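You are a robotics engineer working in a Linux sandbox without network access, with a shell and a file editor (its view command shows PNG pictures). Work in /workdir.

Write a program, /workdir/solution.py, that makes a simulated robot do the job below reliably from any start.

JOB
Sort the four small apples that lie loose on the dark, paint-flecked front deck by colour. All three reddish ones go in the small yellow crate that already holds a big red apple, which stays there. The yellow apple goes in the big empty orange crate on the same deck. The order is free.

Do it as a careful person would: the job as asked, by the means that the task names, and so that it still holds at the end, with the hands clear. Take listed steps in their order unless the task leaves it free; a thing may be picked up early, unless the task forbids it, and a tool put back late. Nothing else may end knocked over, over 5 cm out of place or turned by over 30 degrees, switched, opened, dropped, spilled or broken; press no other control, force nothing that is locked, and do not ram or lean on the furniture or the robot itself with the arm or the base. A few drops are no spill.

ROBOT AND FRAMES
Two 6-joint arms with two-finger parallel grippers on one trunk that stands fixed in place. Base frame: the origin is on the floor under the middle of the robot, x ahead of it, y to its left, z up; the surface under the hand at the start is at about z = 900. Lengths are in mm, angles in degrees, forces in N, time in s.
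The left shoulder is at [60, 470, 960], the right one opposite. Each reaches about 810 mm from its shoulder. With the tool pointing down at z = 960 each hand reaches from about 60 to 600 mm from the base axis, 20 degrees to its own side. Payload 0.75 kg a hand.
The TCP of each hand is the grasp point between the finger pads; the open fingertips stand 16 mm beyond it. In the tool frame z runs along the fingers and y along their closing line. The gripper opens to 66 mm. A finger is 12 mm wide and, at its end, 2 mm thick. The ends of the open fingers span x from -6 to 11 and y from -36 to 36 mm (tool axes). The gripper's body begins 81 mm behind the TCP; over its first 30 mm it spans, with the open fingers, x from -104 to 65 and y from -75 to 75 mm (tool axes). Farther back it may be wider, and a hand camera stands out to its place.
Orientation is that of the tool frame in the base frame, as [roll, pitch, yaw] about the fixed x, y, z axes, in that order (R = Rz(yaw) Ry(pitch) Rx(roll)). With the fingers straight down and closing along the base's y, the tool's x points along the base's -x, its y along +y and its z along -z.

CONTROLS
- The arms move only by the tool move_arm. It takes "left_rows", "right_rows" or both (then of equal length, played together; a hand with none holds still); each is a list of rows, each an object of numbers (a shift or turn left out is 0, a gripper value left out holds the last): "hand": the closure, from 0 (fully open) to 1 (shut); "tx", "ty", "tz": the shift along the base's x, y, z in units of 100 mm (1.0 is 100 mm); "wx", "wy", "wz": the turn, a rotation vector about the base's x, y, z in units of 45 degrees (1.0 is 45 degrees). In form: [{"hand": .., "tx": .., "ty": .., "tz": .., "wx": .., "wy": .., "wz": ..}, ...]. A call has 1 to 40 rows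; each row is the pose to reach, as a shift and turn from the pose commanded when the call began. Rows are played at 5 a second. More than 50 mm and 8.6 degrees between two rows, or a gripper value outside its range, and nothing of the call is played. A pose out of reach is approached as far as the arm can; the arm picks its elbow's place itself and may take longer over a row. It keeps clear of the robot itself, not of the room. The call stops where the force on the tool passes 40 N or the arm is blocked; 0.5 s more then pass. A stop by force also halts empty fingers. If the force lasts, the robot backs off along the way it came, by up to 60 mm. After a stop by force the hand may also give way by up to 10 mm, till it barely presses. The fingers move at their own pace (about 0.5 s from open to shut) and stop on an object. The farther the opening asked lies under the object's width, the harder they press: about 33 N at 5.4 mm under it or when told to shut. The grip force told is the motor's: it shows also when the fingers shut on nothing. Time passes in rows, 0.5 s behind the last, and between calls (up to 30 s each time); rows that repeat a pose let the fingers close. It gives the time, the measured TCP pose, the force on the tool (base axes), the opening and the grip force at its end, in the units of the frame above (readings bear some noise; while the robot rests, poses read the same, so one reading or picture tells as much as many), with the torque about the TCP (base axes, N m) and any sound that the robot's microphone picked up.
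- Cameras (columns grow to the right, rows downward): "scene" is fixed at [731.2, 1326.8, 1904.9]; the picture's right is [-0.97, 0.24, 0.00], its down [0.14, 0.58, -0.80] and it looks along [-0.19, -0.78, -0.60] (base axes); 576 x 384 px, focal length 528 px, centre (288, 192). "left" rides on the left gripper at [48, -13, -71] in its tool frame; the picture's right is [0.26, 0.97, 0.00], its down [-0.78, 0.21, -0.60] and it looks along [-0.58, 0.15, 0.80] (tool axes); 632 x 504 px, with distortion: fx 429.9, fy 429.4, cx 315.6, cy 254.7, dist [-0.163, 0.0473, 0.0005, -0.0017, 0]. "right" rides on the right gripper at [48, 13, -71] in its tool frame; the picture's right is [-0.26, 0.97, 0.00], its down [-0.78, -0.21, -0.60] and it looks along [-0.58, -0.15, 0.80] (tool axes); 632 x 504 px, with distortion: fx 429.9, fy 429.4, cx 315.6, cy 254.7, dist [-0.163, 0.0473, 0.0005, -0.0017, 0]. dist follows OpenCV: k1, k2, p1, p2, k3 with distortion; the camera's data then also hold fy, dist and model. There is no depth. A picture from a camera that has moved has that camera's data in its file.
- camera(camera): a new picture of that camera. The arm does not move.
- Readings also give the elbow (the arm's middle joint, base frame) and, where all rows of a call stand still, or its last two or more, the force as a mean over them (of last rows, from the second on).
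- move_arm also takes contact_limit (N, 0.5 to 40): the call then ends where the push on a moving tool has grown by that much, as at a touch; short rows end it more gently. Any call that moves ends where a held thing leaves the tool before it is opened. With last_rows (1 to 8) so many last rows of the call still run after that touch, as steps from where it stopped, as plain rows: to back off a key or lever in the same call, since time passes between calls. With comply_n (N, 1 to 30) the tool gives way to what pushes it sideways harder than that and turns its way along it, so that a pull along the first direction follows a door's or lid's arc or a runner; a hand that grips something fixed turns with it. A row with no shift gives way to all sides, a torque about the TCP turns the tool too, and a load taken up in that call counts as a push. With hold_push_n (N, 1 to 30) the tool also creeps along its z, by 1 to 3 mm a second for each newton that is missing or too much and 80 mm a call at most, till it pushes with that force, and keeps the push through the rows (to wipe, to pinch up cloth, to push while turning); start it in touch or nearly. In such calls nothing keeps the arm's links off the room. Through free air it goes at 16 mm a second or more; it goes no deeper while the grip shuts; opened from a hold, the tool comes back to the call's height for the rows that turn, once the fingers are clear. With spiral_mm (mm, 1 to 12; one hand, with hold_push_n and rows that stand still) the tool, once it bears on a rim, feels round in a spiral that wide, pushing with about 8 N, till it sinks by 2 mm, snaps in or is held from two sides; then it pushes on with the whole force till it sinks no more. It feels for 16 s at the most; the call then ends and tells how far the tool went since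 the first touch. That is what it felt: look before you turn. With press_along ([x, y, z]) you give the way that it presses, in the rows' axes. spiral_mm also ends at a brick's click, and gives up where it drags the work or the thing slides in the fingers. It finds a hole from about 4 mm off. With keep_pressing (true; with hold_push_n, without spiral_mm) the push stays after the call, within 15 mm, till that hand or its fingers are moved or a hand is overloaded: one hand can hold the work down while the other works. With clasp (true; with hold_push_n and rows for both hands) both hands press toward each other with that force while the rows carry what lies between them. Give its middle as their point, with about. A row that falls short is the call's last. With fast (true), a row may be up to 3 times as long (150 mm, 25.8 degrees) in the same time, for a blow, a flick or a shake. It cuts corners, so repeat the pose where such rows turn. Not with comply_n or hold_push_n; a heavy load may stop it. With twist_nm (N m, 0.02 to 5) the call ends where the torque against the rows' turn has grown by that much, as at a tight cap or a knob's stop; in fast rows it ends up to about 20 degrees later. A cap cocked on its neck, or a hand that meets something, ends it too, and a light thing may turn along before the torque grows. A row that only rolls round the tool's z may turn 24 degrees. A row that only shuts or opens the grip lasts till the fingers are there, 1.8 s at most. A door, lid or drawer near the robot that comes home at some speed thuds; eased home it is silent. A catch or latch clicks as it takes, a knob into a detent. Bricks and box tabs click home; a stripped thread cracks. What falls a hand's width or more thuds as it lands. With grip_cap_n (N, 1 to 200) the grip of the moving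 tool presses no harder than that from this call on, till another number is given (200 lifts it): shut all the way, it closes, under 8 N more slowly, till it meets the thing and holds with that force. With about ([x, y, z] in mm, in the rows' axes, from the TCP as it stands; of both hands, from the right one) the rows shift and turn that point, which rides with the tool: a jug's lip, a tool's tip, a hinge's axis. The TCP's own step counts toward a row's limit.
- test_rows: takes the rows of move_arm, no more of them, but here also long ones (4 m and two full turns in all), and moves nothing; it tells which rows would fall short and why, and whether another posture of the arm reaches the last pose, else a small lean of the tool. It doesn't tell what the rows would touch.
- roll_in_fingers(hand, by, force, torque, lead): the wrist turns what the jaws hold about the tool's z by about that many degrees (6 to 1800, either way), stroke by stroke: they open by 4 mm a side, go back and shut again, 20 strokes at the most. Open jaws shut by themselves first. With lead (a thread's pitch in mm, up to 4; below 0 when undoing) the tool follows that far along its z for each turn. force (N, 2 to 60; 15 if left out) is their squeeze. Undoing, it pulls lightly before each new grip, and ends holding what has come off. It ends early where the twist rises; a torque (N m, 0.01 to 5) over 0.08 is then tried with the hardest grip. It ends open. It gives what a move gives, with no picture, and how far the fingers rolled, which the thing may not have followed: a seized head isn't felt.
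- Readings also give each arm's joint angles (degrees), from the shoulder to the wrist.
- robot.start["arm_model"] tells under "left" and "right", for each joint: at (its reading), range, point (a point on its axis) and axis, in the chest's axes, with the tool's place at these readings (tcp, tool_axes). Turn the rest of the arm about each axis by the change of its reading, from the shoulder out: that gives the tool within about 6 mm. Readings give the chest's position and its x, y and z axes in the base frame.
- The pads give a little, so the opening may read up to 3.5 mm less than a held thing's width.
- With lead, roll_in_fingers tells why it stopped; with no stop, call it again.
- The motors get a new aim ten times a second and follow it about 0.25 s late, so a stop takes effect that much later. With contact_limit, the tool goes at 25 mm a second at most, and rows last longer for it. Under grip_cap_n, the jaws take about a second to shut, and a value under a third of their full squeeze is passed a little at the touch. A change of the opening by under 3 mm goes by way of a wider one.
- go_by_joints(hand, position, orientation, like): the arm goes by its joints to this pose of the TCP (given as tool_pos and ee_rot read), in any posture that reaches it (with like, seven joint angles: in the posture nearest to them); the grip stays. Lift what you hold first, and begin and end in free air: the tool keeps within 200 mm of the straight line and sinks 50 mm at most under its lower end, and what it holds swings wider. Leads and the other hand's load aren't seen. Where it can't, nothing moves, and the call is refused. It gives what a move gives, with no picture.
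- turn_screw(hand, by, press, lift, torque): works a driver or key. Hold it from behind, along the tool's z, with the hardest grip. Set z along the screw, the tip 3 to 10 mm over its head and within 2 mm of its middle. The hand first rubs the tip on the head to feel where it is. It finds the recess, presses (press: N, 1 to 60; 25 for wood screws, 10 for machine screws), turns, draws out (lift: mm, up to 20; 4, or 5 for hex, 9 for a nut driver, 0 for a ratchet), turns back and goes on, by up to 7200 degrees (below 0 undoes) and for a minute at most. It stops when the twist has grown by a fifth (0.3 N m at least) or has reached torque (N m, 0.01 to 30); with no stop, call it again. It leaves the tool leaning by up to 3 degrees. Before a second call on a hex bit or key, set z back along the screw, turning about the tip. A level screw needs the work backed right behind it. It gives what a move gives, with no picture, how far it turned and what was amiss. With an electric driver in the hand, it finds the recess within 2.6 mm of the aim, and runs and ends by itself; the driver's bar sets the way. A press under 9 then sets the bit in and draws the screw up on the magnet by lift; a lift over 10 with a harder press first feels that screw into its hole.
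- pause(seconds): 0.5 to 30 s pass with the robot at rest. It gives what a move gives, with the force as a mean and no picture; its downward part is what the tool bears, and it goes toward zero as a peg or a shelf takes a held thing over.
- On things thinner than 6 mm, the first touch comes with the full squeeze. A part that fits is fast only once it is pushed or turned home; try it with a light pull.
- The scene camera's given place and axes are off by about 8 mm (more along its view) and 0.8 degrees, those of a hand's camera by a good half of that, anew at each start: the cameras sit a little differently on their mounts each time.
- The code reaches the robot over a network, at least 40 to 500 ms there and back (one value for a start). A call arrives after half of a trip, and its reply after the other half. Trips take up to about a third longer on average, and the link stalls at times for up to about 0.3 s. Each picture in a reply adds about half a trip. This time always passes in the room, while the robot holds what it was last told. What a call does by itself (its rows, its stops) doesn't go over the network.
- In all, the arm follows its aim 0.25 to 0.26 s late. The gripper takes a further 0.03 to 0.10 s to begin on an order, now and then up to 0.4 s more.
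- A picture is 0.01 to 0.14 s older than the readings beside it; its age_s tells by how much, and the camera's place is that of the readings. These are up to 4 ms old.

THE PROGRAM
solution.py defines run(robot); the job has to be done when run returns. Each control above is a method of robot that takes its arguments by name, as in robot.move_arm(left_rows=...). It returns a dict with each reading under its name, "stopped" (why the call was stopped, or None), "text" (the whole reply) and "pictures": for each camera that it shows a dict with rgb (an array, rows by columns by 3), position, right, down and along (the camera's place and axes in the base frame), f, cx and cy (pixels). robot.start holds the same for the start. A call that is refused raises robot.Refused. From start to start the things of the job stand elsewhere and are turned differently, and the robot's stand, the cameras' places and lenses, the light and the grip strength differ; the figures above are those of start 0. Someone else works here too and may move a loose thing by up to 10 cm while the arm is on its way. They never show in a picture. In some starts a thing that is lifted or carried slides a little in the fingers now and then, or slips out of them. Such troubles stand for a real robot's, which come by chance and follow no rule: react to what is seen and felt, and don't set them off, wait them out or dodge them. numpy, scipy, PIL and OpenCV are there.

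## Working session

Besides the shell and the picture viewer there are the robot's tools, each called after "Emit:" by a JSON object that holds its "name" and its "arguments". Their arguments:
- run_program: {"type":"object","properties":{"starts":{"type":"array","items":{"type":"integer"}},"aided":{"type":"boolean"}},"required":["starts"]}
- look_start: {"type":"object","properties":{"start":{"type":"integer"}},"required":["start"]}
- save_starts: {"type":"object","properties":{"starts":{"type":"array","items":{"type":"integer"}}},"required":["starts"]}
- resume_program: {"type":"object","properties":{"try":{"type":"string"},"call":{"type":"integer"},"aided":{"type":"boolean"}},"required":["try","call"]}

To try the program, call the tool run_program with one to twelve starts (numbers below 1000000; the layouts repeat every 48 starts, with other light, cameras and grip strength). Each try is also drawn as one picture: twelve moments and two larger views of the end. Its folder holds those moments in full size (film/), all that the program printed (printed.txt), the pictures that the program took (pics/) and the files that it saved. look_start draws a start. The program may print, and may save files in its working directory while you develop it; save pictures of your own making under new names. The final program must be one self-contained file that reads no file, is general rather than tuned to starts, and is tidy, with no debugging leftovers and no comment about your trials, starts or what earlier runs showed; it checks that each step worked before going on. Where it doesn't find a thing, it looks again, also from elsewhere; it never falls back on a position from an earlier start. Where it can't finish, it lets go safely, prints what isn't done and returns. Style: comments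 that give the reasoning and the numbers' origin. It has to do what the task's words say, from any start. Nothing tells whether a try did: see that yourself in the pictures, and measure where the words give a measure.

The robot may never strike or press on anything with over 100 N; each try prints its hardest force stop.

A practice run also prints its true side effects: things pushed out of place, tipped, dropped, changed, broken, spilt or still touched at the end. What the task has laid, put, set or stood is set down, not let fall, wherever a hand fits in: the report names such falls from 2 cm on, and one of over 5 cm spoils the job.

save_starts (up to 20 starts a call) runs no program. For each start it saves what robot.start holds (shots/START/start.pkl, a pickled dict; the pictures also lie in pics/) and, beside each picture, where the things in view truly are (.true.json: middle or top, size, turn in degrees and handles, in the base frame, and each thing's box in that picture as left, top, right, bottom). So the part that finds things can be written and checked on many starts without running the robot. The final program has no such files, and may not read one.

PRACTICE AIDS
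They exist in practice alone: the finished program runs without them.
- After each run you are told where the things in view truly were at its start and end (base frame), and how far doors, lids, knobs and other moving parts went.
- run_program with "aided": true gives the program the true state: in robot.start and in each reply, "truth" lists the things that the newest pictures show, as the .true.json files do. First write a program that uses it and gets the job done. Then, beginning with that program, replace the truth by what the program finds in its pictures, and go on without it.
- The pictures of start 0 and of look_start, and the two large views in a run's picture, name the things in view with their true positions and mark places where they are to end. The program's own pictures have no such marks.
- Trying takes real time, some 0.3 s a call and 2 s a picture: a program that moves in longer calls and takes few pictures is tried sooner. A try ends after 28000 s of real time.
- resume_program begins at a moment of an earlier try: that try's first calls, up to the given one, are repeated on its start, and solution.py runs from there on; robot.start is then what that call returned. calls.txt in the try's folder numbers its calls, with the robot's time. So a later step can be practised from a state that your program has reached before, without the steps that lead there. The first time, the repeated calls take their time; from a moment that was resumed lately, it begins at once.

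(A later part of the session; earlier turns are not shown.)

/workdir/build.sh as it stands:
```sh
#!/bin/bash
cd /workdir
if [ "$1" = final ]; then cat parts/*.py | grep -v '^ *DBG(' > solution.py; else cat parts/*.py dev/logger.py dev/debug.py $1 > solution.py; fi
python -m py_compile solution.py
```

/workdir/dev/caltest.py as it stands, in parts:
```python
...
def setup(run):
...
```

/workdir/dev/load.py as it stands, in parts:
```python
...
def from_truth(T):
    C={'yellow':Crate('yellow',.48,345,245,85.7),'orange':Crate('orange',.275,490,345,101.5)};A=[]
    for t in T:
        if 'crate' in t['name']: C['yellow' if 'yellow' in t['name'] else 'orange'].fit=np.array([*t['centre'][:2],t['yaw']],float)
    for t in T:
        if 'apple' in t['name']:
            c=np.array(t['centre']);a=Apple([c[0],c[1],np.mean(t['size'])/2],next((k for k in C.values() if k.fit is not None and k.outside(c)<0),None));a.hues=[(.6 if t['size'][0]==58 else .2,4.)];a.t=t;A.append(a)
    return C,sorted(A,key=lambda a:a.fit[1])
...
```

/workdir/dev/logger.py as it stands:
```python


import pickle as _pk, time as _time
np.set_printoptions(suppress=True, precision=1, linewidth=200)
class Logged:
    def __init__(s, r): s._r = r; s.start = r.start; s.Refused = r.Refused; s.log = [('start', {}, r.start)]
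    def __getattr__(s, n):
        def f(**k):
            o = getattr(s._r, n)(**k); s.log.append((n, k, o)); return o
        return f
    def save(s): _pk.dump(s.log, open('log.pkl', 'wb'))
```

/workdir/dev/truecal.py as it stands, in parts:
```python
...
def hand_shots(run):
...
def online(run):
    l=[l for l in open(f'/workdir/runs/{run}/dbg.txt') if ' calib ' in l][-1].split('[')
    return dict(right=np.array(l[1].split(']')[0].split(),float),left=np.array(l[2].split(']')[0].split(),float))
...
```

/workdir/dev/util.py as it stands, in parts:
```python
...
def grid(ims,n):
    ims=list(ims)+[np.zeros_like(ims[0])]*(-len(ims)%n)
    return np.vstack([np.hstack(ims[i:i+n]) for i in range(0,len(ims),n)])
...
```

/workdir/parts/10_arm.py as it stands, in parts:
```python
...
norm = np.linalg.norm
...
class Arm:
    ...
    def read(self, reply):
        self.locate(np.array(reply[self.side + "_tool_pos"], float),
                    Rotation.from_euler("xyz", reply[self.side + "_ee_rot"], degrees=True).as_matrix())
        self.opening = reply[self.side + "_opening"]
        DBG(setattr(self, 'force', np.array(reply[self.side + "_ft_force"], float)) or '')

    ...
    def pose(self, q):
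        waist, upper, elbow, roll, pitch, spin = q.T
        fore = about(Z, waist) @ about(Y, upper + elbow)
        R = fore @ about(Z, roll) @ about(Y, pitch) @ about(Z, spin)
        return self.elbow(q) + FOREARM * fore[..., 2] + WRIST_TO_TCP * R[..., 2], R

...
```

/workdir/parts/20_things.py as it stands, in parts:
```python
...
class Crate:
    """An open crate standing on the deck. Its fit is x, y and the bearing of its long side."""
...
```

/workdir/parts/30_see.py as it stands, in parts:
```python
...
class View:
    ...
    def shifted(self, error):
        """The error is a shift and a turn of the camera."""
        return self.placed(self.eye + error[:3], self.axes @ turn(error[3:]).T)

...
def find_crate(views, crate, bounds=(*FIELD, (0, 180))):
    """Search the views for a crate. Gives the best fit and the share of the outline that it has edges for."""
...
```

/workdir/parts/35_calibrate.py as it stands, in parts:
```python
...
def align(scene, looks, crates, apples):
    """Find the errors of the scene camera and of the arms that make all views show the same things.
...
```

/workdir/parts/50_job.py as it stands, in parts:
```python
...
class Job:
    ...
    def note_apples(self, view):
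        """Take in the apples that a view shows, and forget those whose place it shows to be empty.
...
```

```bash
cd /workdir && cat > dev/caltail.py <<'E'
# calibration with the scene camera's given pose made worse
__name__='x';exec(open('/workdir/dev/caltest.py').read())
def DBG(*a,**k):pass
def cal(job,looks):
    for it in range(3):
        views,errors=align(job.scene,looks,job.crates,job.apples)
        fits=[find_crate(views,c)[0] for c in job.crates]
        if max(map(Crate.off_by,job.crates,fits))<12:break
        for c,f in zip(job.crates,fits):c.fit=f
    return views,errors,it
for run in sys.argv[1:]:
    job,looks,T=setup(run);views,e0,_=cal(job,looks);good=views[0];f0=[c.fit for c in job.crates];C,_=from_truth(T)
    print(run,'base',[c.fit[:2]-C[c.colour].fit[:2] for c in job.crates if C[c.colour].fit is not None],flush=True)
    for pitch,yaw in((2,0),(-2,0),(0,2),(1.3,-1.5)):
        job.scene=good.shifted(np.r_[0,0,0,pitch*good.axes[0]+yaw*good.axes[1]]);job.apples=[];sh=[]
        for c in job.crates:c.fit,s=find_crate([job.scene],c);sh.append(s*100)
        job.note_apples(job.scene);first=[c.fit-f for c,f in zip(job.crates,f0)];na=len(job.apples)
        views,e,it=cal(job,looks)
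        print(' ',run,pitch,yaw,'first',*first,np.array(sh),na,'->',*[c.fit-f for c,f in zip(job.crates,f0)],'it',it,'arm',np.array([np.abs(e[a]-e0[a])[:6].max() for a in e]),flush=True)
E
export OMP_NUM_THREADS=1; (timeout 570 python dev/caltail.py 022_start217 022_start218 022_start219 022_start220 & timeout 570 python dev/caltail.py 022_start221 022_start223 022_start241 022_start105; wait)
```

```text
022_start217 base [array([1.2, 5.6]), array([-6.1,  4.7])]
022_start221 base [array([ 2.4, -0.7]), array([-1.6,  1.1])]
  022_start221 2 0 first [-33.4  26.6   1.9] [-57.5  51.5  -0.9] [50.  52.1] 4 -> [-0.1  0.3  0. ] [-0.5  0.4 -0. ] it 0 arm [0.  0.1]
  022_start217 2 0 first [-19.2  37.2   0.1] [-28.7  46.    0.9] [89.6 60.4] 5 -> [-1.3  0.1 -0. ] [-0.5  0.5 -0.1] it 0 arm [0.  0.1]
  022_start217 -2 0 first [ 19.5 -30.8   0.3] [ 22.4 -59.6   0.3] [93.8 47.9] 5 -> [-0. -1. -0.] [ 0.9 -0.8 -0.1] it 0 arm [0.1 0.1]
  022_start221 -2 0 first [ 29.1 -23.5  -0.4] [  47.3  -56.2 -174.3] [45.8 35.4] 5 -> [ 1.3 -0.6  0. ] [   1.    -0.5 -179.9] it 0 arm [0. 0.]
  022_start217 0 2 first [28.8 22.2 -0.8] [38.1 25.1 -1.1] [81.2 91.7] 4 -> [ 0.  -0.5 -0.1] [ 1.2 -0.1 -0.1] it 0 arm [0.1 0.1]
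  022_start221 0 2 first [21.6 21.8 -0.6] [30.2 29.7 -0.2] [75.  60.4] 5 -> [ 1.   0.2 -0.1] [ 1.5  0.2 -0. ] it 0 arm [0.1 0. ]
  022_start217 1.3 -1.5 first [-33.4   9.2   0.8] [-40.5   8.5   0.4] [77.1 79.2] 4 -> [-1.9 -0.4 -0. ] [-1.  -0.2 -0.1] it 0 arm [0.  0.1]
  022_start221 1.3 -1.5 first [-39.1  -1.2   1.7] [-60.2  10.1  -0.3] [62.5 58.3] 5 -> [-0.2 -0.2  0.1] [-1.1 -0.1  0. ] it 0 arm [0.1 0.1]
022_start218 base [array([ 3.8, -1.4]), array([ 2.4, -0.3])]
022_start223 base [array([-0.7, -2.5]), array([-1.1, -1. ])]
  022_start218 2 0 first [ 7.7 48.2  0. ] [12.8 59.2  0.1] [85.4 66.7] 5 -> [1.2 1.1 0. ] [0.5 1.2 0.1] it 0 arm [0.1 0. ]
  022_start223 2 0 first [  0.1 -69.8   1. ] [  1.  -39.    0.2] [70.8 54.2] 5 -> [0.1 0.2 0. ] [-0.1  0.3  0. ] it 0 arm [0. 0.]
  022_start218 -2 0 first [ -0.8 -28.1  -0.3] [  2.8 -69.4   1. ] [62.5 45.8] 5 -> [ 0.5 -1.2 -0.2] [ 1.  -1.2 -0. ] it 0 arm [0.1 0.1]
  022_start223 -2 0 first [-9.8 67.4  1.6] [-2.9 37.7  0.1] [52.1 62.5] 5 -> [0.5 2.7 0.1] [-0.4  2.5  0.1] it 0 arm [0.1 0.2]
  022_start218 0 2 first [40.6  5.4 -0.8] [46.8 -3.5 -0.1] [66.7 95.8] 5 -> [ 1.5 -0.3 -0.1] [ 2.2 -0.3  0. ] it 0 arm [0.1 0. ]
  022_start223 0 2 first [-52.7   0.4  -0.1] [-37.4  -2.2  -0.8] [75.  95.8] 5 -> [-1.3  1.   0. ] [-0.6  1.2 -0.1] it 0 arm [0.1 0.1]
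  022_start218 1.3 -1.5 first [-21.3  38.7   0.9] [-35.   39.3   0.1] [66.7 66.7] 5 -> [0.6 0.8 0.1] [-0.5  0.8  0.1] it 0 arm [0.1 0.1]
  022_start223 1.3 -1.5 first [ 36.  -46.    0.6] [ 28.3 -23.8   1. ] [68.8 58.3] 5 -> [1.1 1.1 0.1] [0.4 1.3 0.1] it 0 arm [0.1 0.1]
022_start219 base [array([-0.4, -4.6]), array([ 1.1, -1.8])]
022_start241 base [array([ 1.8, -1.4]), array([2.3, 0.2])]
  022_start219 2 0 first [ 23.7 -55.4   1.2] [ 10.1 -35.9   0. ] [68.8 41.7] 5 -> [-0.6 -0.6 -0. ] [-0.5 -0.4 -0. ] it 0 arm [0. 0.]
  022_start241 2 0 first [ 9.4 47.8 -0.4] [18.2 61.8  0.2] [89.6 70.8] 5 -> [-1.2 -1.2 -0.1] [ 0.6 -0.9 -0.2] it 0 arm [0.1 0.1]
  022_start219 -2 0 first [-16.   54.1   0.2] [-8.6 35.6  0.1] [68.8 62.5] 5 -> [-0.9  2.   0.1] [-1.5  1.9  0.1] it 0 arm [0.2 0.1]
  022_start241 -2 0 first [ -6.9 -25.    0.4] [ -1.4 -96.2   0.3] [62.5 45.8] 5 -> [-1.7 -3.  -0.2] [ 1.  -2.8 -0.3] it 0 arm [0.2 0.2]
```

```bash
cd /workdir && ./build.sh final && wc solution.py && awk 'length>120' solution.py; grep -n -i "DBG\|truth\|pickle\|open(\|trial\|start [0-9]\|earlier run\|runs\b" solution.py; python -m pyflakes solution.py 2>&1 | head; python - <<'E'
import ast,re,collections
s=open('/workdir/solution.py').read();t=ast.parse(s)
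names=[n.name for n in ast.walk(t) if isinstance(n,(ast.FunctionDef,ast.ClassDef))]+[x.id for n in t.body if isinstance(n,ast.Assign) for x in ast.walk(n.targets[0]) if isinstance(x,ast.Name)]
print('once:',[n for n in set(names) if len(re.findall(r'\b'+n+r'\b',s))<2])
for f in ast.walk(t):
    if isinstance(f,ast.FunctionDef):
        st={n.id for n in ast.walk(f) if isinstance(n,ast.Name) and isinstance(n.ctx,ast.Store)}|{a.arg for a in f.args.args};ld={n.id for n in ast.walk(f) if isinstance(n,ast.Name) and isinstance(n.ctx,ast.Load)}
        if st-ld-{'_','self'}:print(f.name,st-ld-{'_','self'})
at={n.attr for n in ast.walk(t) if isinstance(n,ast.Attribute) and isinstance(n.ctx,ast.Store)}-{n.attr for n in ast.walk(t) if isinstance(n,ast.Attribute) and isinstance(n.ctx,ast.Load)};print(at)
E
sed -n '/    def carry/,/    def lower/p' solution.py
```

```text
 1500 10115 77372 solution.py
763:        # This hue runs from 0 for red to 1 for yellow. The big apple is a deeper red than the others:
943:    """The clearance on the way to a grasp, which runs along the fingers."""
python3.13: No module named pyflakes
once: []
set()
    def carry(self, arm, apple, goal, more):
        """Put the held apple down at the goal or, if that keeps failing, back where it lay."""
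        hold, taken_at = Hold(arm, apple), arm.goal
        for onward in [True] * 6 + [False] * 4:
            try:
                if onward:
                    self.lower(arm, hold, goal, more)
                    apple.crate = goal if goal in self.crates else None
                else:
                    self.go(arm, taken_at)
                    arm.touch_down(taken_at, step=5, tolerance=19)
                break
            except self.setbacks as setback:
                print(setback)
                arm.grip(0)
                if arm.opening < EMPTY:
                    self.look_for_fallen(arm, apple)
                    raise Setback(f"the {apple.colour} apple slipped out of the fingers") from setback
        things = self.things()
        apple.fit = np.r_[(arm.p + arm.R @ hold.in_hand)[:2], apple.girth]
        apple.doubt, apple.sighted = 10.0, False
        self.apples.append(apple)
        self.let_go(arm, things, apple.ground)
        self.look_at(arm, np.r_[(apple.fit + (apple.crate or apple).fit)[:2] / 2, apple.centre[2]])

    def lower(self, arm, hold, place, more):
```

Emit:
{"name": "run_program", "arguments": {"starts": [221,244,246,249,251,255,259,264,266,268,269,271], "aided": false}}

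```text
start 221: the program ran to its end; ended at 363 s after 160 calls; force stops 0; side effects: none; picture: runs/023_start221/film.png
truly, at the start (base frame, mm): undersized apple middle [469.0, -100.0, 929.0], turned 80.0 degrees; yellow picking crate middle [684.0, -170.0, 942.0], turned 90.0 degrees; undersized apple middle [460.0, -301.0, 929.0], turned 127.0 degrees; undersized apple middle [497.0, -186.0, 931.0], turned 7.0 degrees; undersized apple middle [463.0, 109.0, 927.0], turned 14.0 degrees; crate middle [672.0, 378.0, 950.0], turned 171.0 degrees; apple middle [734.0, -271.0, 945.0], turned 90.0 degrees
truly, at the end (base frame, mm): undersized apple middle [686.0, -86.0, 936.0], turned 134.0 degrees; yellow picking crate middle [684.0, -170.0, 942.0], turned 90.0 degrees; undersized apple middle [639.0, -247.0, 936.0], turned -120.0 degrees; undersized apple middle [703.0, -158.0, 938.0], turned 52.0 degrees; undersized apple middle [548.0, 439.0, 934.0], turned 55.0 degrees; crate middle [672.0, 378.0, 950.0], turned 171.0 degrees; apple middle [734.0, -271.0, 945.0], turned 90.0 degrees
All four apples are sorted.

start 244: the program ran to its end; ended at 459 s after 163 calls; force stops 0; side effects: none; picture: runs/023_start244/film.png
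truly, at the start (base frame, mm): undersized apple middle [417.0, -137.0, 929.0], turned 103.0 degrees; yellow picking crate middle [722.0, -198.0, 942.0], turned 55.0 degrees; undersized apple middle [444.0, -309.0, 929.0], turned 99.0 degrees; undersized apple middle [452.0, -222.0, 931.0], turned 90.0 degrees; undersized apple middle [425.0, -40.0, 927.0], turned -138.0 degrees; crate middle [663.0, 356.0, 950.0], turned 71.0 degrees; apple middle [705.0, -309.0, 945.0], turned 55.0 degrees
truly, at the end (base frame, mm): undersized apple middle [728.0, -192.0, 936.0], turned 167.0 degrees; yellow picking crate middle [722.0, -198.0, 942.0], turned 55.0 degrees; undersized apple middle [666.0, -149.0, 936.0], turned -149.0 degrees; undersized apple middle [640.0, -238.0, 938.0], turned -8.0 degrees; undersized apple middle [623.0, 362.0, 934.0], turned -92.0 degrees; crate middle [663.0, 356.0, 950.0], turned 70.0 degrees; apple middle [705.0, -309.0, 945.0], turned 55.0 degrees
the apple has slid by 5 mm in the fingers
All four apples are sorted.

start 246: the program ran to its end; ended at 424 s after 164 calls; force stops 0; side effects: none; picture: runs/023_start246/film.png
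truly, at the start (base frame, mm): undersized apple middle [497.0, -171.0, 929.0], turned 73.0 degrees; yellow picking crate middle [729.0, -227.0, 942.0], turned 71.0 degrees; undersized apple middle [490.0, -380.0, 929.0], turned 90.0 degrees; undersized apple middle [470.0, -287.0, 931.0], turned 160.0 degrees; undersized apple middle [501.0, -46.0, 927.0], turned 70.0 degrees; crate middle [480.0, 249.0, 950.0], turned -10.0 degrees; apple middle [743.0, -338.0, 945.0], turned 71.0 degrees
truly, at the end (base frame, mm): undersized apple middle [739.0, -245.0, 936.0], turned 31.0 degrees; yellow picking crate middle [729.0, -227.0, 942.0], turned 71.0 degrees; undersized apple middle [680.0, -192.0, 936.0], turned -170.0 degrees; undersized apple middle [682.0, -286.0, 938.0], turned -160.0 degrees; undersized apple middle [464.0, 262.0, 934.0], turned 80.0 degrees; crate middle [480.0, 249.0, 950.0], turned -10.0 degrees; apple middle [744.0, -339.0, 945.0], turned 71.0 degrees
the apple has slid by 5 mm in the fingers
All four apples are sorted.

start 249: the program ran to its end; ended at 408 s after 159 calls; force stops 0; side effects: none; picture: runs/023_start249/film.png
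truly, at the start (base frame, mm): undersized apple middle [400.0, 7.0, 929.0], turned 53.0 degrees; yellow picking crate middle [683.0, -96.0, 942.0], turned 33.0 degrees; undersized apple middle [416.0, -212.0, 929.0], turned 148.0 degrees; undersized apple middle [407.0, -111.0, 931.0], turned -62.0 degrees; undersized apple middle [406.0, 128.0, 927.0], turned 128.0 degrees; crate middle [624.0, 473.0, 950.0], turned -100.0 degrees; apple middle [626.0, -193.0, 945.0], turned 33.0 degrees
truly, at the end (base frame, mm): undersized apple middle [701.0, -81.0, 936.0], turned 24.0 degrees; yellow picking crate middle [683.0, -96.0, 942.0], turned 33.0 degrees; undersized apple middle [666.0, -30.0, 936.0], turned -172.0 degrees; undersized apple middle [606.0, -66.0, 941.0], turned -79.0 degrees; undersized apple middle [563.0, 424.0, 934.0], turned 152.0 degrees; crate middle [624.0, 473.0, 950.0], turned -100.0 degrees; apple middle [626.0, -193.0, 945.0], turned 33.0 degrees
All four apples are sorted.

start 251: the program ran to its end; ended at 391 s after 159 calls; force stops 0; side effects: none; picture: runs/023_start251/film.png
truly, at the start (base frame, mm): undersized apple middle [462.0, -11.0, 929.0], turned 83.0 degrees; yellow picking crate middle [692.0, -120.0, 942.0], turned 90.0 degrees; undersized apple middle [454.0, -257.0, 929.0], turned 21.0 degrees; undersized apple middle [465.0, -125.0, 931.0], turned 145.0 degrees; undersized apple middle [484.0, 97.0, 927.0], turned 56.0 degrees; crate middle [664.0, 383.0, 950.0], turned 0.0 degrees; apple middle [742.0, -221.0, 945.0], turned 90.0 degrees
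truly, at the end (base frame, mm): undersized apple middle [704.0, -133.0, 936.0], turned 87.0 degrees; yellow picking crate middle [692.0, -120.0, 942.0], turned 90.0 degrees; undersized apple middle [622.0, -105.0, 935.0], turned -50.0 degrees; undersized apple middle [651.0, -198.0, 938.0], turned 27.0 degrees; undersized apple middle [579.0, 319.0, 934.0], turned 86.0 degrees; crate middle [664.0, 383.0, 950.0], turned 0.0 degrees; apple middle [742.0, -221.0, 945.0], turned 90.0 degrees
the apple has slid by 6 mm in the fingers
All four apples are sorted.

start 255: the program ran to its end; ended at 425 s after 160 calls; force stops 0; side effects: none; picture: runs/023_start255/film.png
truly, at the start (base frame, mm): undersized apple middle [495.0, -14.0, 929.0], turned 61.0 degrees; yellow picking crate middle [710.0, -120.0, 942.0], turned 90.0 degrees; undersized apple middle [521.0, -243.0, 929.0], turned 32.0 degrees; undersized apple middle [489.0, -134.0, 931.0], turned 79.0 degrees; undersized apple middle [510.0, 119.0, 927.0], turned 81.0 degrees; crate middle [518.0, 360.0, 950.0], turned 2.0 degrees; apple middle [760.0, -221.0, 945.0], turned 90.0 degrees
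truly, at the end (base frame, mm): undersized apple middle [709.0, -130.0, 936.0], turned 66.0 degrees; yellow picking crate middle [710.0, -120.0, 942.0], turned 90.0 degrees; undersized apple middle [638.0, -103.0, 936.0], turned 144.0 degrees; undersized apple middle [671.0, -201.0, 938.0], turned 24.0 degrees; undersized apple middle [489.0, 344.0, 934.0], turned -47.0 degrees; crate middle [518.0, 360.0, 950.0], turned 2.0 degrees; apple middle [760.0, -221.0, 945.0], turned 90.0 degrees
All four apples are sorted.

start 259: the program ran to its end; ended at 548 s after 214 calls; force stops 0; side effects: none; picture: runs/023_start259/film.png
truly, at the start (base frame, mm): undersized apple middle [340.0, 54.0, 929.0], turned -37.0 degrees; yellow picking crate middle [634.0, -20.0, 942.0], turned 49.0 degrees; undersized apple middle [344.0, -186.0, 929.0], turned 87.0 degrees; undersized apple middle [367.0, -67.0, 931.0], turned 11.0 degrees; undersized apple middle [363.0, 152.0, 927.0], turned -149.0 degrees; crate middle [518.0, 483.0, 950.0], turned 170.0 degrees; apple middle [605.0, -129.0, 945.0], turned 49.0 degrees
truly, at the end (base frame, mm): undersized apple middle [661.0, -9.0, 936.0], turned -68.0 degrees; yellow picking crate middle [634.0, -20.0, 942.0], turned 49.0 degrees; undersized apple middle [583.0, -19.0, 936.0], turned 114.0 degrees; undersized apple middle [532.0, -72.0, 938.0], turned 74.0 degrees; undersized apple middle [545.0, 516.0, 934.0], turned -99.0 degrees; crate middle [518.0, 483.0, 950.0], turned 170.0 degrees; apple middle [606.0, -129.0, 945.0], turned 48.0 degrees
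the apple has slid by 8 mm in the fingers
the apple has slid by 5 mm in the fingers
the apple has slid by 4 mm in the fingers
the apple has slid by 7 mm in the fingers
the apple has slid by 7 mm in the fingers
the apple has slid by 4 mm in the fingers
All four apples are sorted.

start 264: the program ran to its end; ended at 376 s after 160 calls; force stops 0; side effects: none; picture: runs/023_start264/film.png
truly, at the start (base frame, mm): undersized apple middle [531.0, -66.0, 929.0], turned 66.0 degrees; yellow picking crate middle [732.0, -170.0, 942.0], turned 90.0 degrees; undersized apple middle [544.0, -299.0, 929.0], turned 21.0 degrees; undersized apple middle [522.0, -191.0, 931.0], turned -9.0 degrees; undersized apple middle [538.0, 54.0, 927.0], turned 44.0 degrees; crate middle [654.0, 399.0, 950.0], turned -110.0 degrees; apple middle [782.0, -271.0, 945.0], turned 90.0 degrees
truly, at the end (base frame, mm): undersized apple middle [744.0, -183.0, 936.0], turned 62.0 degrees; yellow picking crate middle [732.0, -170.0, 942.0], turned 90.0 degrees; undersized apple middle [688.0, -263.0, 936.0], turned -13.0 degrees; undersized apple middle [681.0, -176.0, 938.0], turned 27.0 degrees; undersized apple middle [647.0, 360.0, 934.0], turned 73.0 degrees; crate middle [654.0, 399.0, 950.0], turned -110.0 degrees; apple middle [782.0, -271.0, 945.0], turned 90.0 degrees
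the apple has slid by 4 mm in the fingers
All four apples are sorted.

start 266: the program ran to its end; ended at 362 s after 160 calls; force stops 0; side effects: none; picture: runs/023_start266/film.png
truly, at the start (base frame, mm): undersized apple middle [460.0, -138.0, 929.0], turned -113.0 degrees; yellow picking crate middle [739.0, -207.0, 942.0], turned 70.0 degrees; undersized apple middle [459.0, -310.0, 929.0], turned -98.0 degrees; undersized apple middle [487.0, -229.0, 931.0], turned 90.0 degrees; undersized apple middle [486.0, 86.0, 927.0], turned -17.0 degrees; crate middle [565.0, 356.0, 950.0], turned -171.0 degrees; apple middle [752.0, -318.0, 945.0], turned 70.0 degrees
truly, at the end (base frame, mm): undersized apple middle [738.0, -214.0, 936.0], turned -81.0 degrees; yellow picking crate middle [739.0, -207.0, 942.0], turned 70.0 degrees; undersized apple middle [670.0, -186.0, 937.0], turned -153.0 degrees; undersized apple middle [661.0, -270.0, 938.0], turned 8.0 degrees; undersized apple middle [634.0, 375.0, 934.0], turned 22.0 degrees; crate middle [565.0, 356.0, 950.0], turned -171.0 degrees; apple middle [752.0, -318.0, 945.0], turned 70.0 degrees
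the apple has slid by 4 mm in the fingers
All four apples are sorted.

start 268: the program ran to its end; ended at 377 s after 159 calls; force stops 1, the hardest at 40 N; side effects: none; picture: runs/023_start268/film.png
truly, at the start (base frame, mm): undersized apple middle [416.0, -96.0, 929.0], turned 170.0 degrees; yellow picking crate middle [679.0, -242.0, 942.0], turned 3.0 degrees; undersized apple middle [434.0, -331.0, 929.0], turned 90.0 degrees; undersized apple middle [440.0, -251.0, 931.0], turned 5.0 degrees; undersized apple middle [428.0, 25.0, 927.0], turned -66.0 degrees; crate middle [528.0, 368.0, 950.0], turned -23.0 degrees; apple middle [582.0, -298.0, 945.0], turned 3.0 degrees
truly, at the end (base frame, mm): undersized apple middle [611.0, -205.0, 936.0], turned 180.0 degrees; yellow picking crate middle [679.0, -242.0, 942.0], turned 3.0 degrees; undersized apple middle [714.0, -204.0, 936.0], turned 48.0 degrees; undersized apple middle [694.0, -286.0, 938.0], turned 10.0 degrees; undersized apple middle [419.0, 376.0, 934.0], turned -27.0 degrees; crate middle [528.0, 368.0, 950.0], turned -23.0 degrees; apple middle [582.0, -298.0, 945.0], turned 3.0 degrees
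the apple has slid by 5 mm in the fingers
All four apples are sorted.

start 269: the program ran to its end; ended at 388 s after 158 calls; force stops 0; side effects: none; picture: runs/023_start269/film.png
truly, at the start (base frame, mm): undersized apple middle [469.0, -100.0, 929.0], turned 80.0 degrees; yellow picking crate middle [684.0, -170.0, 942.0], turned 90.0 degrees; undersized apple middle [460.0, -301.0, 929.0], turned 127.0 degrees; undersized apple middle [497.0, -186.0, 931.0], turned 7.0 degrees; undersized apple middle [463.0, 109.0, 927.0], turned 14.0 degrees; crate middle [672.0, 378.0, 950.0], turned 171.0 degrees; apple middle [734.0, -271.0, 945.0], turned 90.0 degrees
truly, at the end (base frame, mm): undersized apple middle [640.0, -250.0, 936.0], turned 100.0 degrees; yellow picking crate middle [684.0, -170.0, 942.0], turned 90.0 degrees; undersized apple middle [682.0, -83.0, 936.0], turned 134.0 degrees; undersized apple middle [709.0, -159.0, 938.0], turned 48.0 degrees; undersized apple middle [623.0, 437.0, 934.0], turned 56.0 degrees; crate middle [672.0, 378.0, 950.0], turned 171.0 degrees; apple middle [734.0, -271.0, 945.0], turned 90.0 degrees
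All four apples are sorted.

start 271: the program ran to its end; ended at 380 s after 158 calls; force stops 0; side effects: none; picture: runs/023_start271/film.png
truly, at the start (base frame, mm): undersized apple middle [402.0, -60.0, 929.0], turned 105.0 degrees; yellow picking crate middle [663.0, -169.0, 942.0], turned 34.0 degrees; undersized apple middle [370.0, -307.0, 929.0], turned 117.0 degrees; undersized apple middle [383.0, -189.0, 931.0], turned -123.0 degrees; undersized apple middle [389.0, 99.0, 927.0], turned 112.0 degrees; crate middle [617.0, 340.0, 950.0], turned 90.0 degrees; apple middle [607.0, -266.0, 945.0], turned 34.0 degrees
truly, at the end (base frame, mm): undersized apple middle [576.0, -165.0, 936.0], turned 151.0 degrees; yellow picking crate middle [663.0, -169.0, 942.0], turned 34.0 degrees; undersized apple middle [702.0, -196.0, 936.0], turned 96.0 degrees; undersized apple middle [656.0, -134.0, 938.0], turned -117.0 degrees; undersized apple middle [545.0, 381.0, 934.0], turned 109.0 degrees; crate middle [617.0, 340.0, 950.0], turned 90.0 degrees; apple middle [607.0, -266.0, 945.0], turned 34.0 degrees
the apple has slid by 6 mm in the fingers
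All four apples are sorted.
```

```bash
cd /workdir; ls runs/023_start259; ls runs/023_start259/pics | grep png | tr '\n' ' '; cut -c1-110 runs/023_start259/calls.txt | sed -n 45,100p
```

```text
calls.txt
film
film.png
pics
printed.txt
solution.py
000_left.png 000_right.png 000_scene.png 006_scene.png 010_right.png 016_right.png 021_right.png 024_right.png 031_left.png 035_left.png 038_left.png 045_left.png 046_scene.png 047_scene.png 052_left.png 056_scene.png 057_left.png 059_left.png 061_left.png 066_left.png 071_left.png 072_scene.png 080_left.png 081_scene.png 086_right.png 090_scene.png 091_right.png 093_right.png 095_right.png 100_right.png 105_right.png 106_scene.png 115_right.png 116_scene.png 119_right.png 123_scene.png 124_right.png 126_right.png 128_right.png 132_right.png 137_right.png 138_scene.png 147_right.png 148_scene.png 151_right.png 156_scene.png 157_right.png 159_right.png 161_right.png 165_right.png 171_right.png 172_scene.png 175_right.png 176_scene.png 179_right.png 180_scene.png 183_right.png 184_scene.png 187_right.png 188_scene.png 191_right.png 192_scene.png 208_right.png 209_scene.png 211_right.png 216_scene.png 217_right.png 219_right.png 221_right.png 225_right.png 231_right.png 232_scene.png 240_right.png 241_scene.png 244_scene.png 45 144.3 s camera
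46 145.9 s move_arm
47 146.3 s camera
48 147.8 s move_arm
49 149.5 s move_arm
50 151.3 s move_arm
51 151.7 s camera
52 154.5 s move_arm
53 158.6 s move_arm
54 160.7 s move_arm
55 161.1 s camera
56 161.6 s camera
57 166.1 s move_arm
58 167.7 s move_arm
59 168.8 s move_arm
60 170.8 s move_arm
61 175.0 s move_arm
62 176.6 s move_arm
63 177.0 s camera
64 177.9 s camera
65 182.8 s move_arm
66 186.9 s move_arm
67 188.8 s move_arm
68 189.2 s camera
69 200.2 s move_arm
70 203.5 s move_arm
71 203.9 s camera
72 204.5 s camera
73 208.8 s move_arm
74 209.1 s camera
75 211.0 s move_arm
76 211.4 s camera
77 213.3 s move_arm
78 215.0 s move_arm
79 216.8 s move_arm
80 217.1 s camera
81 221.2 s move_arm
82 225.3 s move_arm
83 227.2 s move_arm
84 227.7 s camera
85 228.3 s camera
86 232.2 s move_arm
87 233.9 s move_arm
88 235.2 s move_arm
89 237.3 s move_arm
90 241.5 s move_arm
91 245.6 s move_arm
92 248.8 s move_arm
93 249.2 s camera
94 250.2 s camera
95 256.1 s move_arm
96 259.8 s move_arm
97 260.2 s camera
98 272.3 s move_arm
99 273.8 s move_arm
100 274.2 s camera
```

View /workdir/runs/023_start259/film.png

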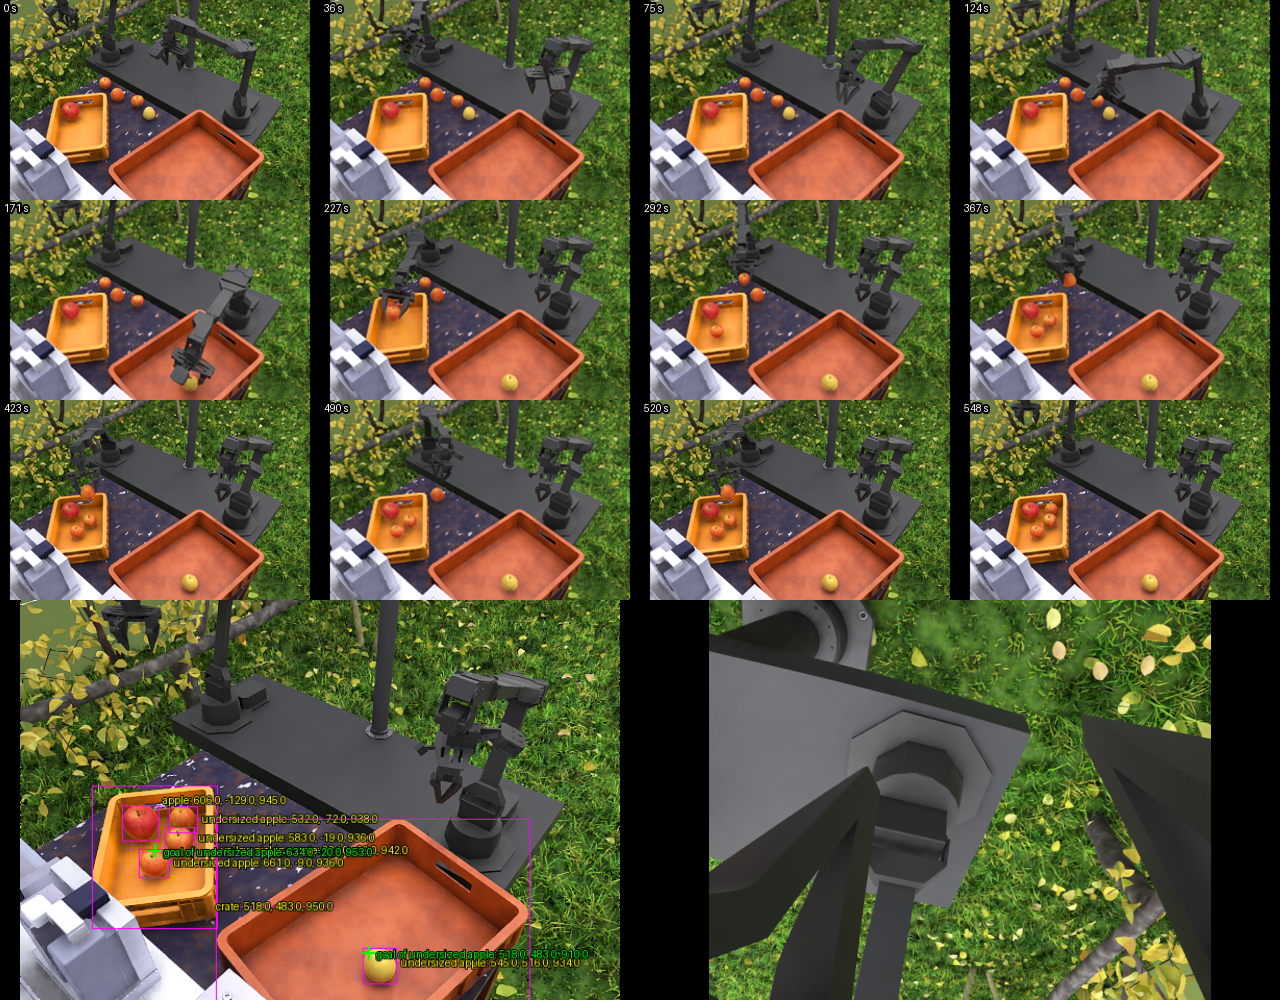

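```bash
cd /workdir && cat dev/util.py | head -30; cat dev/heldtest.py; cat runs/023_start259/pics/165_right.json; cat > /tmp/s.py <<'E'
exec(open('/workdir/dev/load.py').read())
from PIL import Image
def pic(run,n):
    j=json.load(open(f'/workdir/runs/{run}/pics/{n}.json'));j={k:np.array(v) if isinstance(v,list) else v for k,v in j.items()};j['rgb']=np.array(Image.open(f'/workdir/runs/{run}/pics/{n}.png').convert('RGB'));return j
print(pic('023_start259','165_right').keys())
ims=[pic('023_start259',f'{n}_right')['rgb'][...,::-1] for n in(165,171,175,179,183,187,191,225,231)]
cv2.imwrite('g.png',util.grid(ims,3))
E
python /tmp/s.py
```

```text
import pickle,numpy as np,cv2,json
from scipy.spatial.transform import Rotation as Rot
def proj(p,X):
    X=np.asarray(X,float);R=np.array([p['right'],p['down'],p['along']]);c=(X-p['position'])@R.T
    x,y=c[...,0]/c[...,2],c[...,1]/c[...,2]
    k1,k2,p1,p2,k3=p.get('dist',np.zeros(5));r2=x*x+y*y;g=1+k1*r2+k2*r2*r2
    return np.stack([p['f']*(x*g+2*p1*x*y+p2*(r2+2*x*x))+p['cx'],p.get('fy',p['f'])*(y*g+p1*(r2+2*y*y)+2*p2*x*y)+p['cy']],-1)
def pose(o,h): return np.array(o[h+'_tool_pos']),Rot.from_euler('xyz',o[h+'_ee_rot'],degrees=True).as_matrix()
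def pics(path):
    out=[]
    for n,k,o in pickle.load(open(path,'rb')):
        if 'left_tool_pos' in o: last=o
        for c,p in o['pictures'].items(): out.append((c,p,last,o.get('truth')))
    return out
def draw_truth(p,things,sc=1):
    im=cv2.resize(np.ascontiguousarray(p['rgb'][...,::-1]),None,fx=sc,fy=sc,interpolation=cv2.INTER_CUBIC)
    def poly(X,col):
        c=(X-p['position'])@np.array([p['right'],p['down'],p['along']]).T
        ok=(c[:,2]>10)&(np.hypot(c[:,0],c[:,1])<1.3*c[:,2])
        for q in (proj(p,X)[ok]+.5)*sc-.5: cv2.circle(im,(int(round(q[0])),int(round(q[1]))),0,col,-1)
    for t in things:
        c=np.array(t['centre'])
        if 'apple' in t['name']:
            d=c-p['position'];D=np.linalg.norm(d);d/=D;u=np.cross(d,[0,1,0]);u/=np.linalg.norm(u);v=np.cross(d,u);a=np.linspace(0,6.28,150)[:,None];r=np.mean(t['size'])/2
            poly(c+(u*np.cos(a)+v*np.sin(a))*r/np.sqrt(1-(r/D)**2),(0,255,0))
        else:
            s=np.array(t['size'])/2;R=Rot.from_euler('z',t['yaw'],degrees=True).as_matrix()
            for z in (-1,1):
                C=np.array([[1,1,z],[-1,1,z],[-1,-1,z],[1,-1,z],[1,1,z]])*s@R.T+c
                for i in range(4): poly(np.linspace(C[i],C[i+1],200),(255,255,0))
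__name__='x'
exec(open('/workdir/dev/truecal.py').read())
ims=[]
for run in sys.argv[1:]:
    job,A,S,log=hand_shots(run);E=online(run)
    for h,a in A.items():
        first={}
        for s in S[h]:
            if not 40<s['op']<65:continue
            t=min([t for t in s['T'] if t['size'][0]<70],key=lambda t:norm(t['centre']-s['p']));k=t['size'][0];r={58:30,60:32,61:33,66:33}[k]
            v=View(s['pic'],a.lens,a.lens_axes);a.opening=s['op'];v.hide([(f,1.5) for f in a.fingers()])
            p,R=a.pose(s['q']+E[h][:6]);true=(t['centre']-p-E[h][6:9])@R
            a.photograph=lambda:s['pic'];f=find_held(a,s['pic'],r)
            if k not in first:first[k]=f,true,s['op'];print();print(run,k,f[[0,2]],end=' ');continue
            print('| seen',(f-first[k][0])[[0,2]],'true',(true-first[k][1])[[0,2]],'op %.1f'%(s['op']-first[k][2]),end=' ')
#cv2.imwrite('g.png',grid(ims[:12],6))
{"position": [382.0, -79.7, 1012.4], "right": [-0.4409, -0.8946, -0.0729], "down": [-0.8695, 0.4056, 0.2818], "along": [-0.2226, 0.1876, -0.9567], "f": 429.9, "cx": 315.6, "cy": 254.7, "fy": 429.4, "dist": [-0.163, 0.0473, 0.0005, -0.0017, 0], "model": "radial", "age_s": 0.051}dict_keys(['position', 'right', 'down', 'along', 'f', 'cx', 'cy', 'fy', 'dist', 'model', 'age_s', 'rgb'])
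```

View /workdir/g.png

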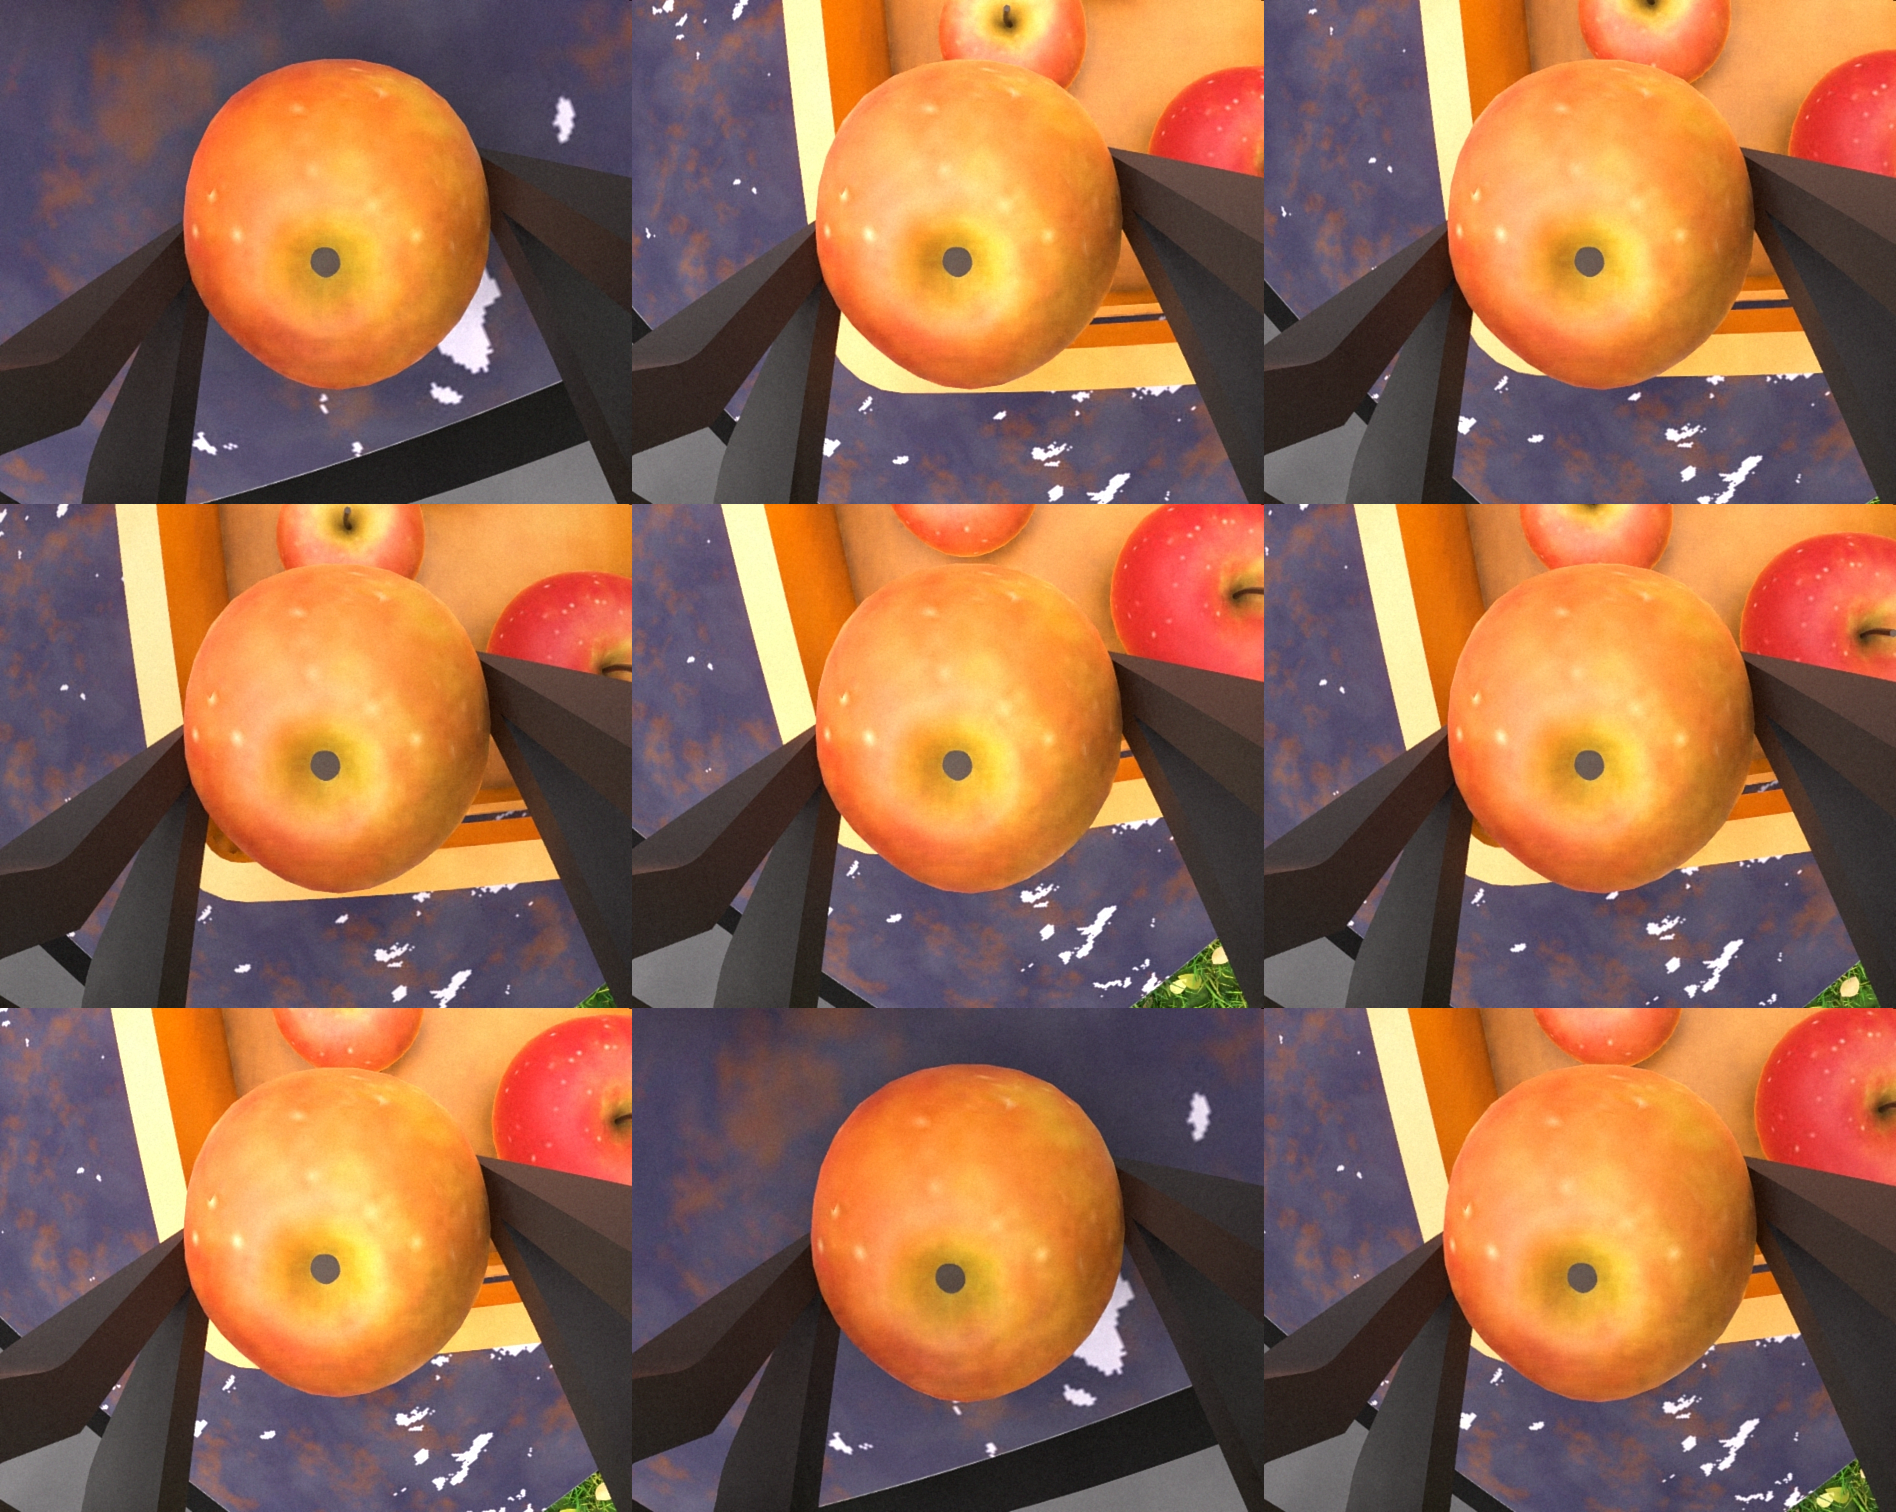

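```bash
cd /workdir && cat dev/truecal.py | head -40; cat > dev/helddata.py <<'E'
__name__='x'
exec(open('/workdir/dev/truecal.py').read())
import os
os.makedirs('/tmp/held',exist_ok=True)
runs=[f.split('/')[-2] for f in sorted(glob.glob('/workdir/runs/0*/log.pkl'))]
for run in runs[int(sys.argv[1])::2]:
    if run[:3] in('017','018'):continue
    try: job,A,S,log=hand_shots(run);E=online(run)
    except Exception as e: print(run,e);continue
    G=[]
    for h,a in A.items():
        cur=None
        for s in S[h]:
            if not 40<s['op']<65.3:cur=None;continue
            t=min([t for t in s['T'] if t['size'][0]<70],key=lambda t:norm(t['centre']-s['p']));k=t['size'][0]
            p,R=a.pose(s['q']+E[h][:6]);true=(t['centre']-p-E[h][6:9])@R
            if cur is None:cur=dict(run=run,side=h,lens=a.lens,axes=a.lens_axes,size=k,shots=[]);G.append(cur)
            cur['shots'].append((s['pic'],s['op'],true))
    pickle.dump(G,open('/tmp/held/'+run,'wb'));del job,A,S,log
E
export OMP_NUM_THREADS=1; (python dev/helddata.py 0 & python dev/helddata.py 1; wait); ls /tmp/held | wc -l
```

```text
exec(open('/workdir/dev/load.py').read())
def hand_shots(run):
    log=pickle.load(open(f'/workdir/runs/{run}/log.pkl','rb'))[0];job=Job(Fake(log[0][2]));A={a.side:a for a in job.arms};S={'left':[],'right':[]};T={}
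    for i,(n,k,o) in enumerate(log):
        for t in o.get('truth') or []:T[t['size'][0]]=t
        if 'left_opening' in o:last=o
        if n=='camera' and k['camera']!='scene':
            a=A[k['camera']];a.robot.camera=lambda camera,o=o:o;pic=a.photograph();S[a.side].append(dict(i=i,pic=pic,p=a.p,R=a.R,q=a.q,op=last[a.side+'_opening'],T=list(T.values()),age=pic.get('age_s')))
    for h,a in A.items():
        a.mount(*find_mount(a,[s['pic'] for s in S[h][:4]]))
        for s in S[h]:
            a.opening=s['op'];a.loaded=s['op']<65;s['v']=job.hand_view(a,s['pic'],s['q'])
            C,s['A']=from_truth(s['T']);s['C']=list(C.values())
    return job,A,S,log
def online(run):
    l=[l for l in open(f'/workdir/runs/{run}/dbg.txt') if ' calib ' in l][-1].split('[')
    return dict(right=np.array(l[1].split(']')[0].split(),float),left=np.array(l[2].split(']')[0].split(),float))
if __name__=='__main__':
  for run in sys.argv[1:]:
    job,A,S,log=hand_shots(run)
    for h,e0 in online(run).items():
        e=e0.copy();SS=S[h][:40];a=A[h]
        V=lambda s,e:s['v'].placed(*a.camera(s['q'],e))
        for s in SS:
            v=V(s,e);v.mark_fruit(s['C']);s['rays']=[]
            for b in s['A']:
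                if b.crate or b.t['centre'][2]>940 or norm(b.centre-s['p'])<25:continue
                true=np.array(b.t['centre'],float)+Z*{58:0,60:3,61:3,66:0}[b.t['size'][0]];b.fit[2]+=1.5
                if skin_evidence(v,b,b.fit[None],s['C'])[0][0]<.8:continue
                settle([v],b,(18,12,8,4,3),[20,20,3],s['C'])
                if rim_evidence(v,b,b.fit[None],s['C'],2)[0][0]>.7:s['rays'].append((v.axes@unit(b.centre-v.eye),true,int(b.t['size'][0])))
        def ray(s,e,r):v=V(s,e);d=r[1]-v.eye;u=r[0]@v.axes;return d-u*(d@u)
        for reach in(20,10,4,3):
            F=[(s,c,edges(V(s,e),c,reach)) for s in SS for c in s['C']];F=[f for f in F if len(f[2][0])>4]
            e=least_squares(lambda e:np.concatenate([.5*misfit(V(s,e),c,c.fit,f,reach/2) for s,c,f in F]+[e/ARM_DOUBT]+[ray(s,e,r)/2 for s in SS for r in s['rays']]),e,ftol=1e-4).x
        print(run,h,'\n online',e0,'\n true  ',e,'mount',a.lens-a.given_lens,turn_between(a.given_axes.T,a.lens_axes.T))
        for s in SS:
            m=[np.abs(f[3]) for ss,c,f in F if ss is s];m=np.concatenate(m) if m else np.zeros(1);ex=''
            if s['op']<65 and s['op']>40:
                t=min([t for t in s['T'] if t['size'][0]<70],key=lambda t:norm(t['centre']-s['p']));p,R=a.pose(s['q']+e[:6]);ex='in hand %s'%((t['centre']-p-e[6:9])@R)
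69
```

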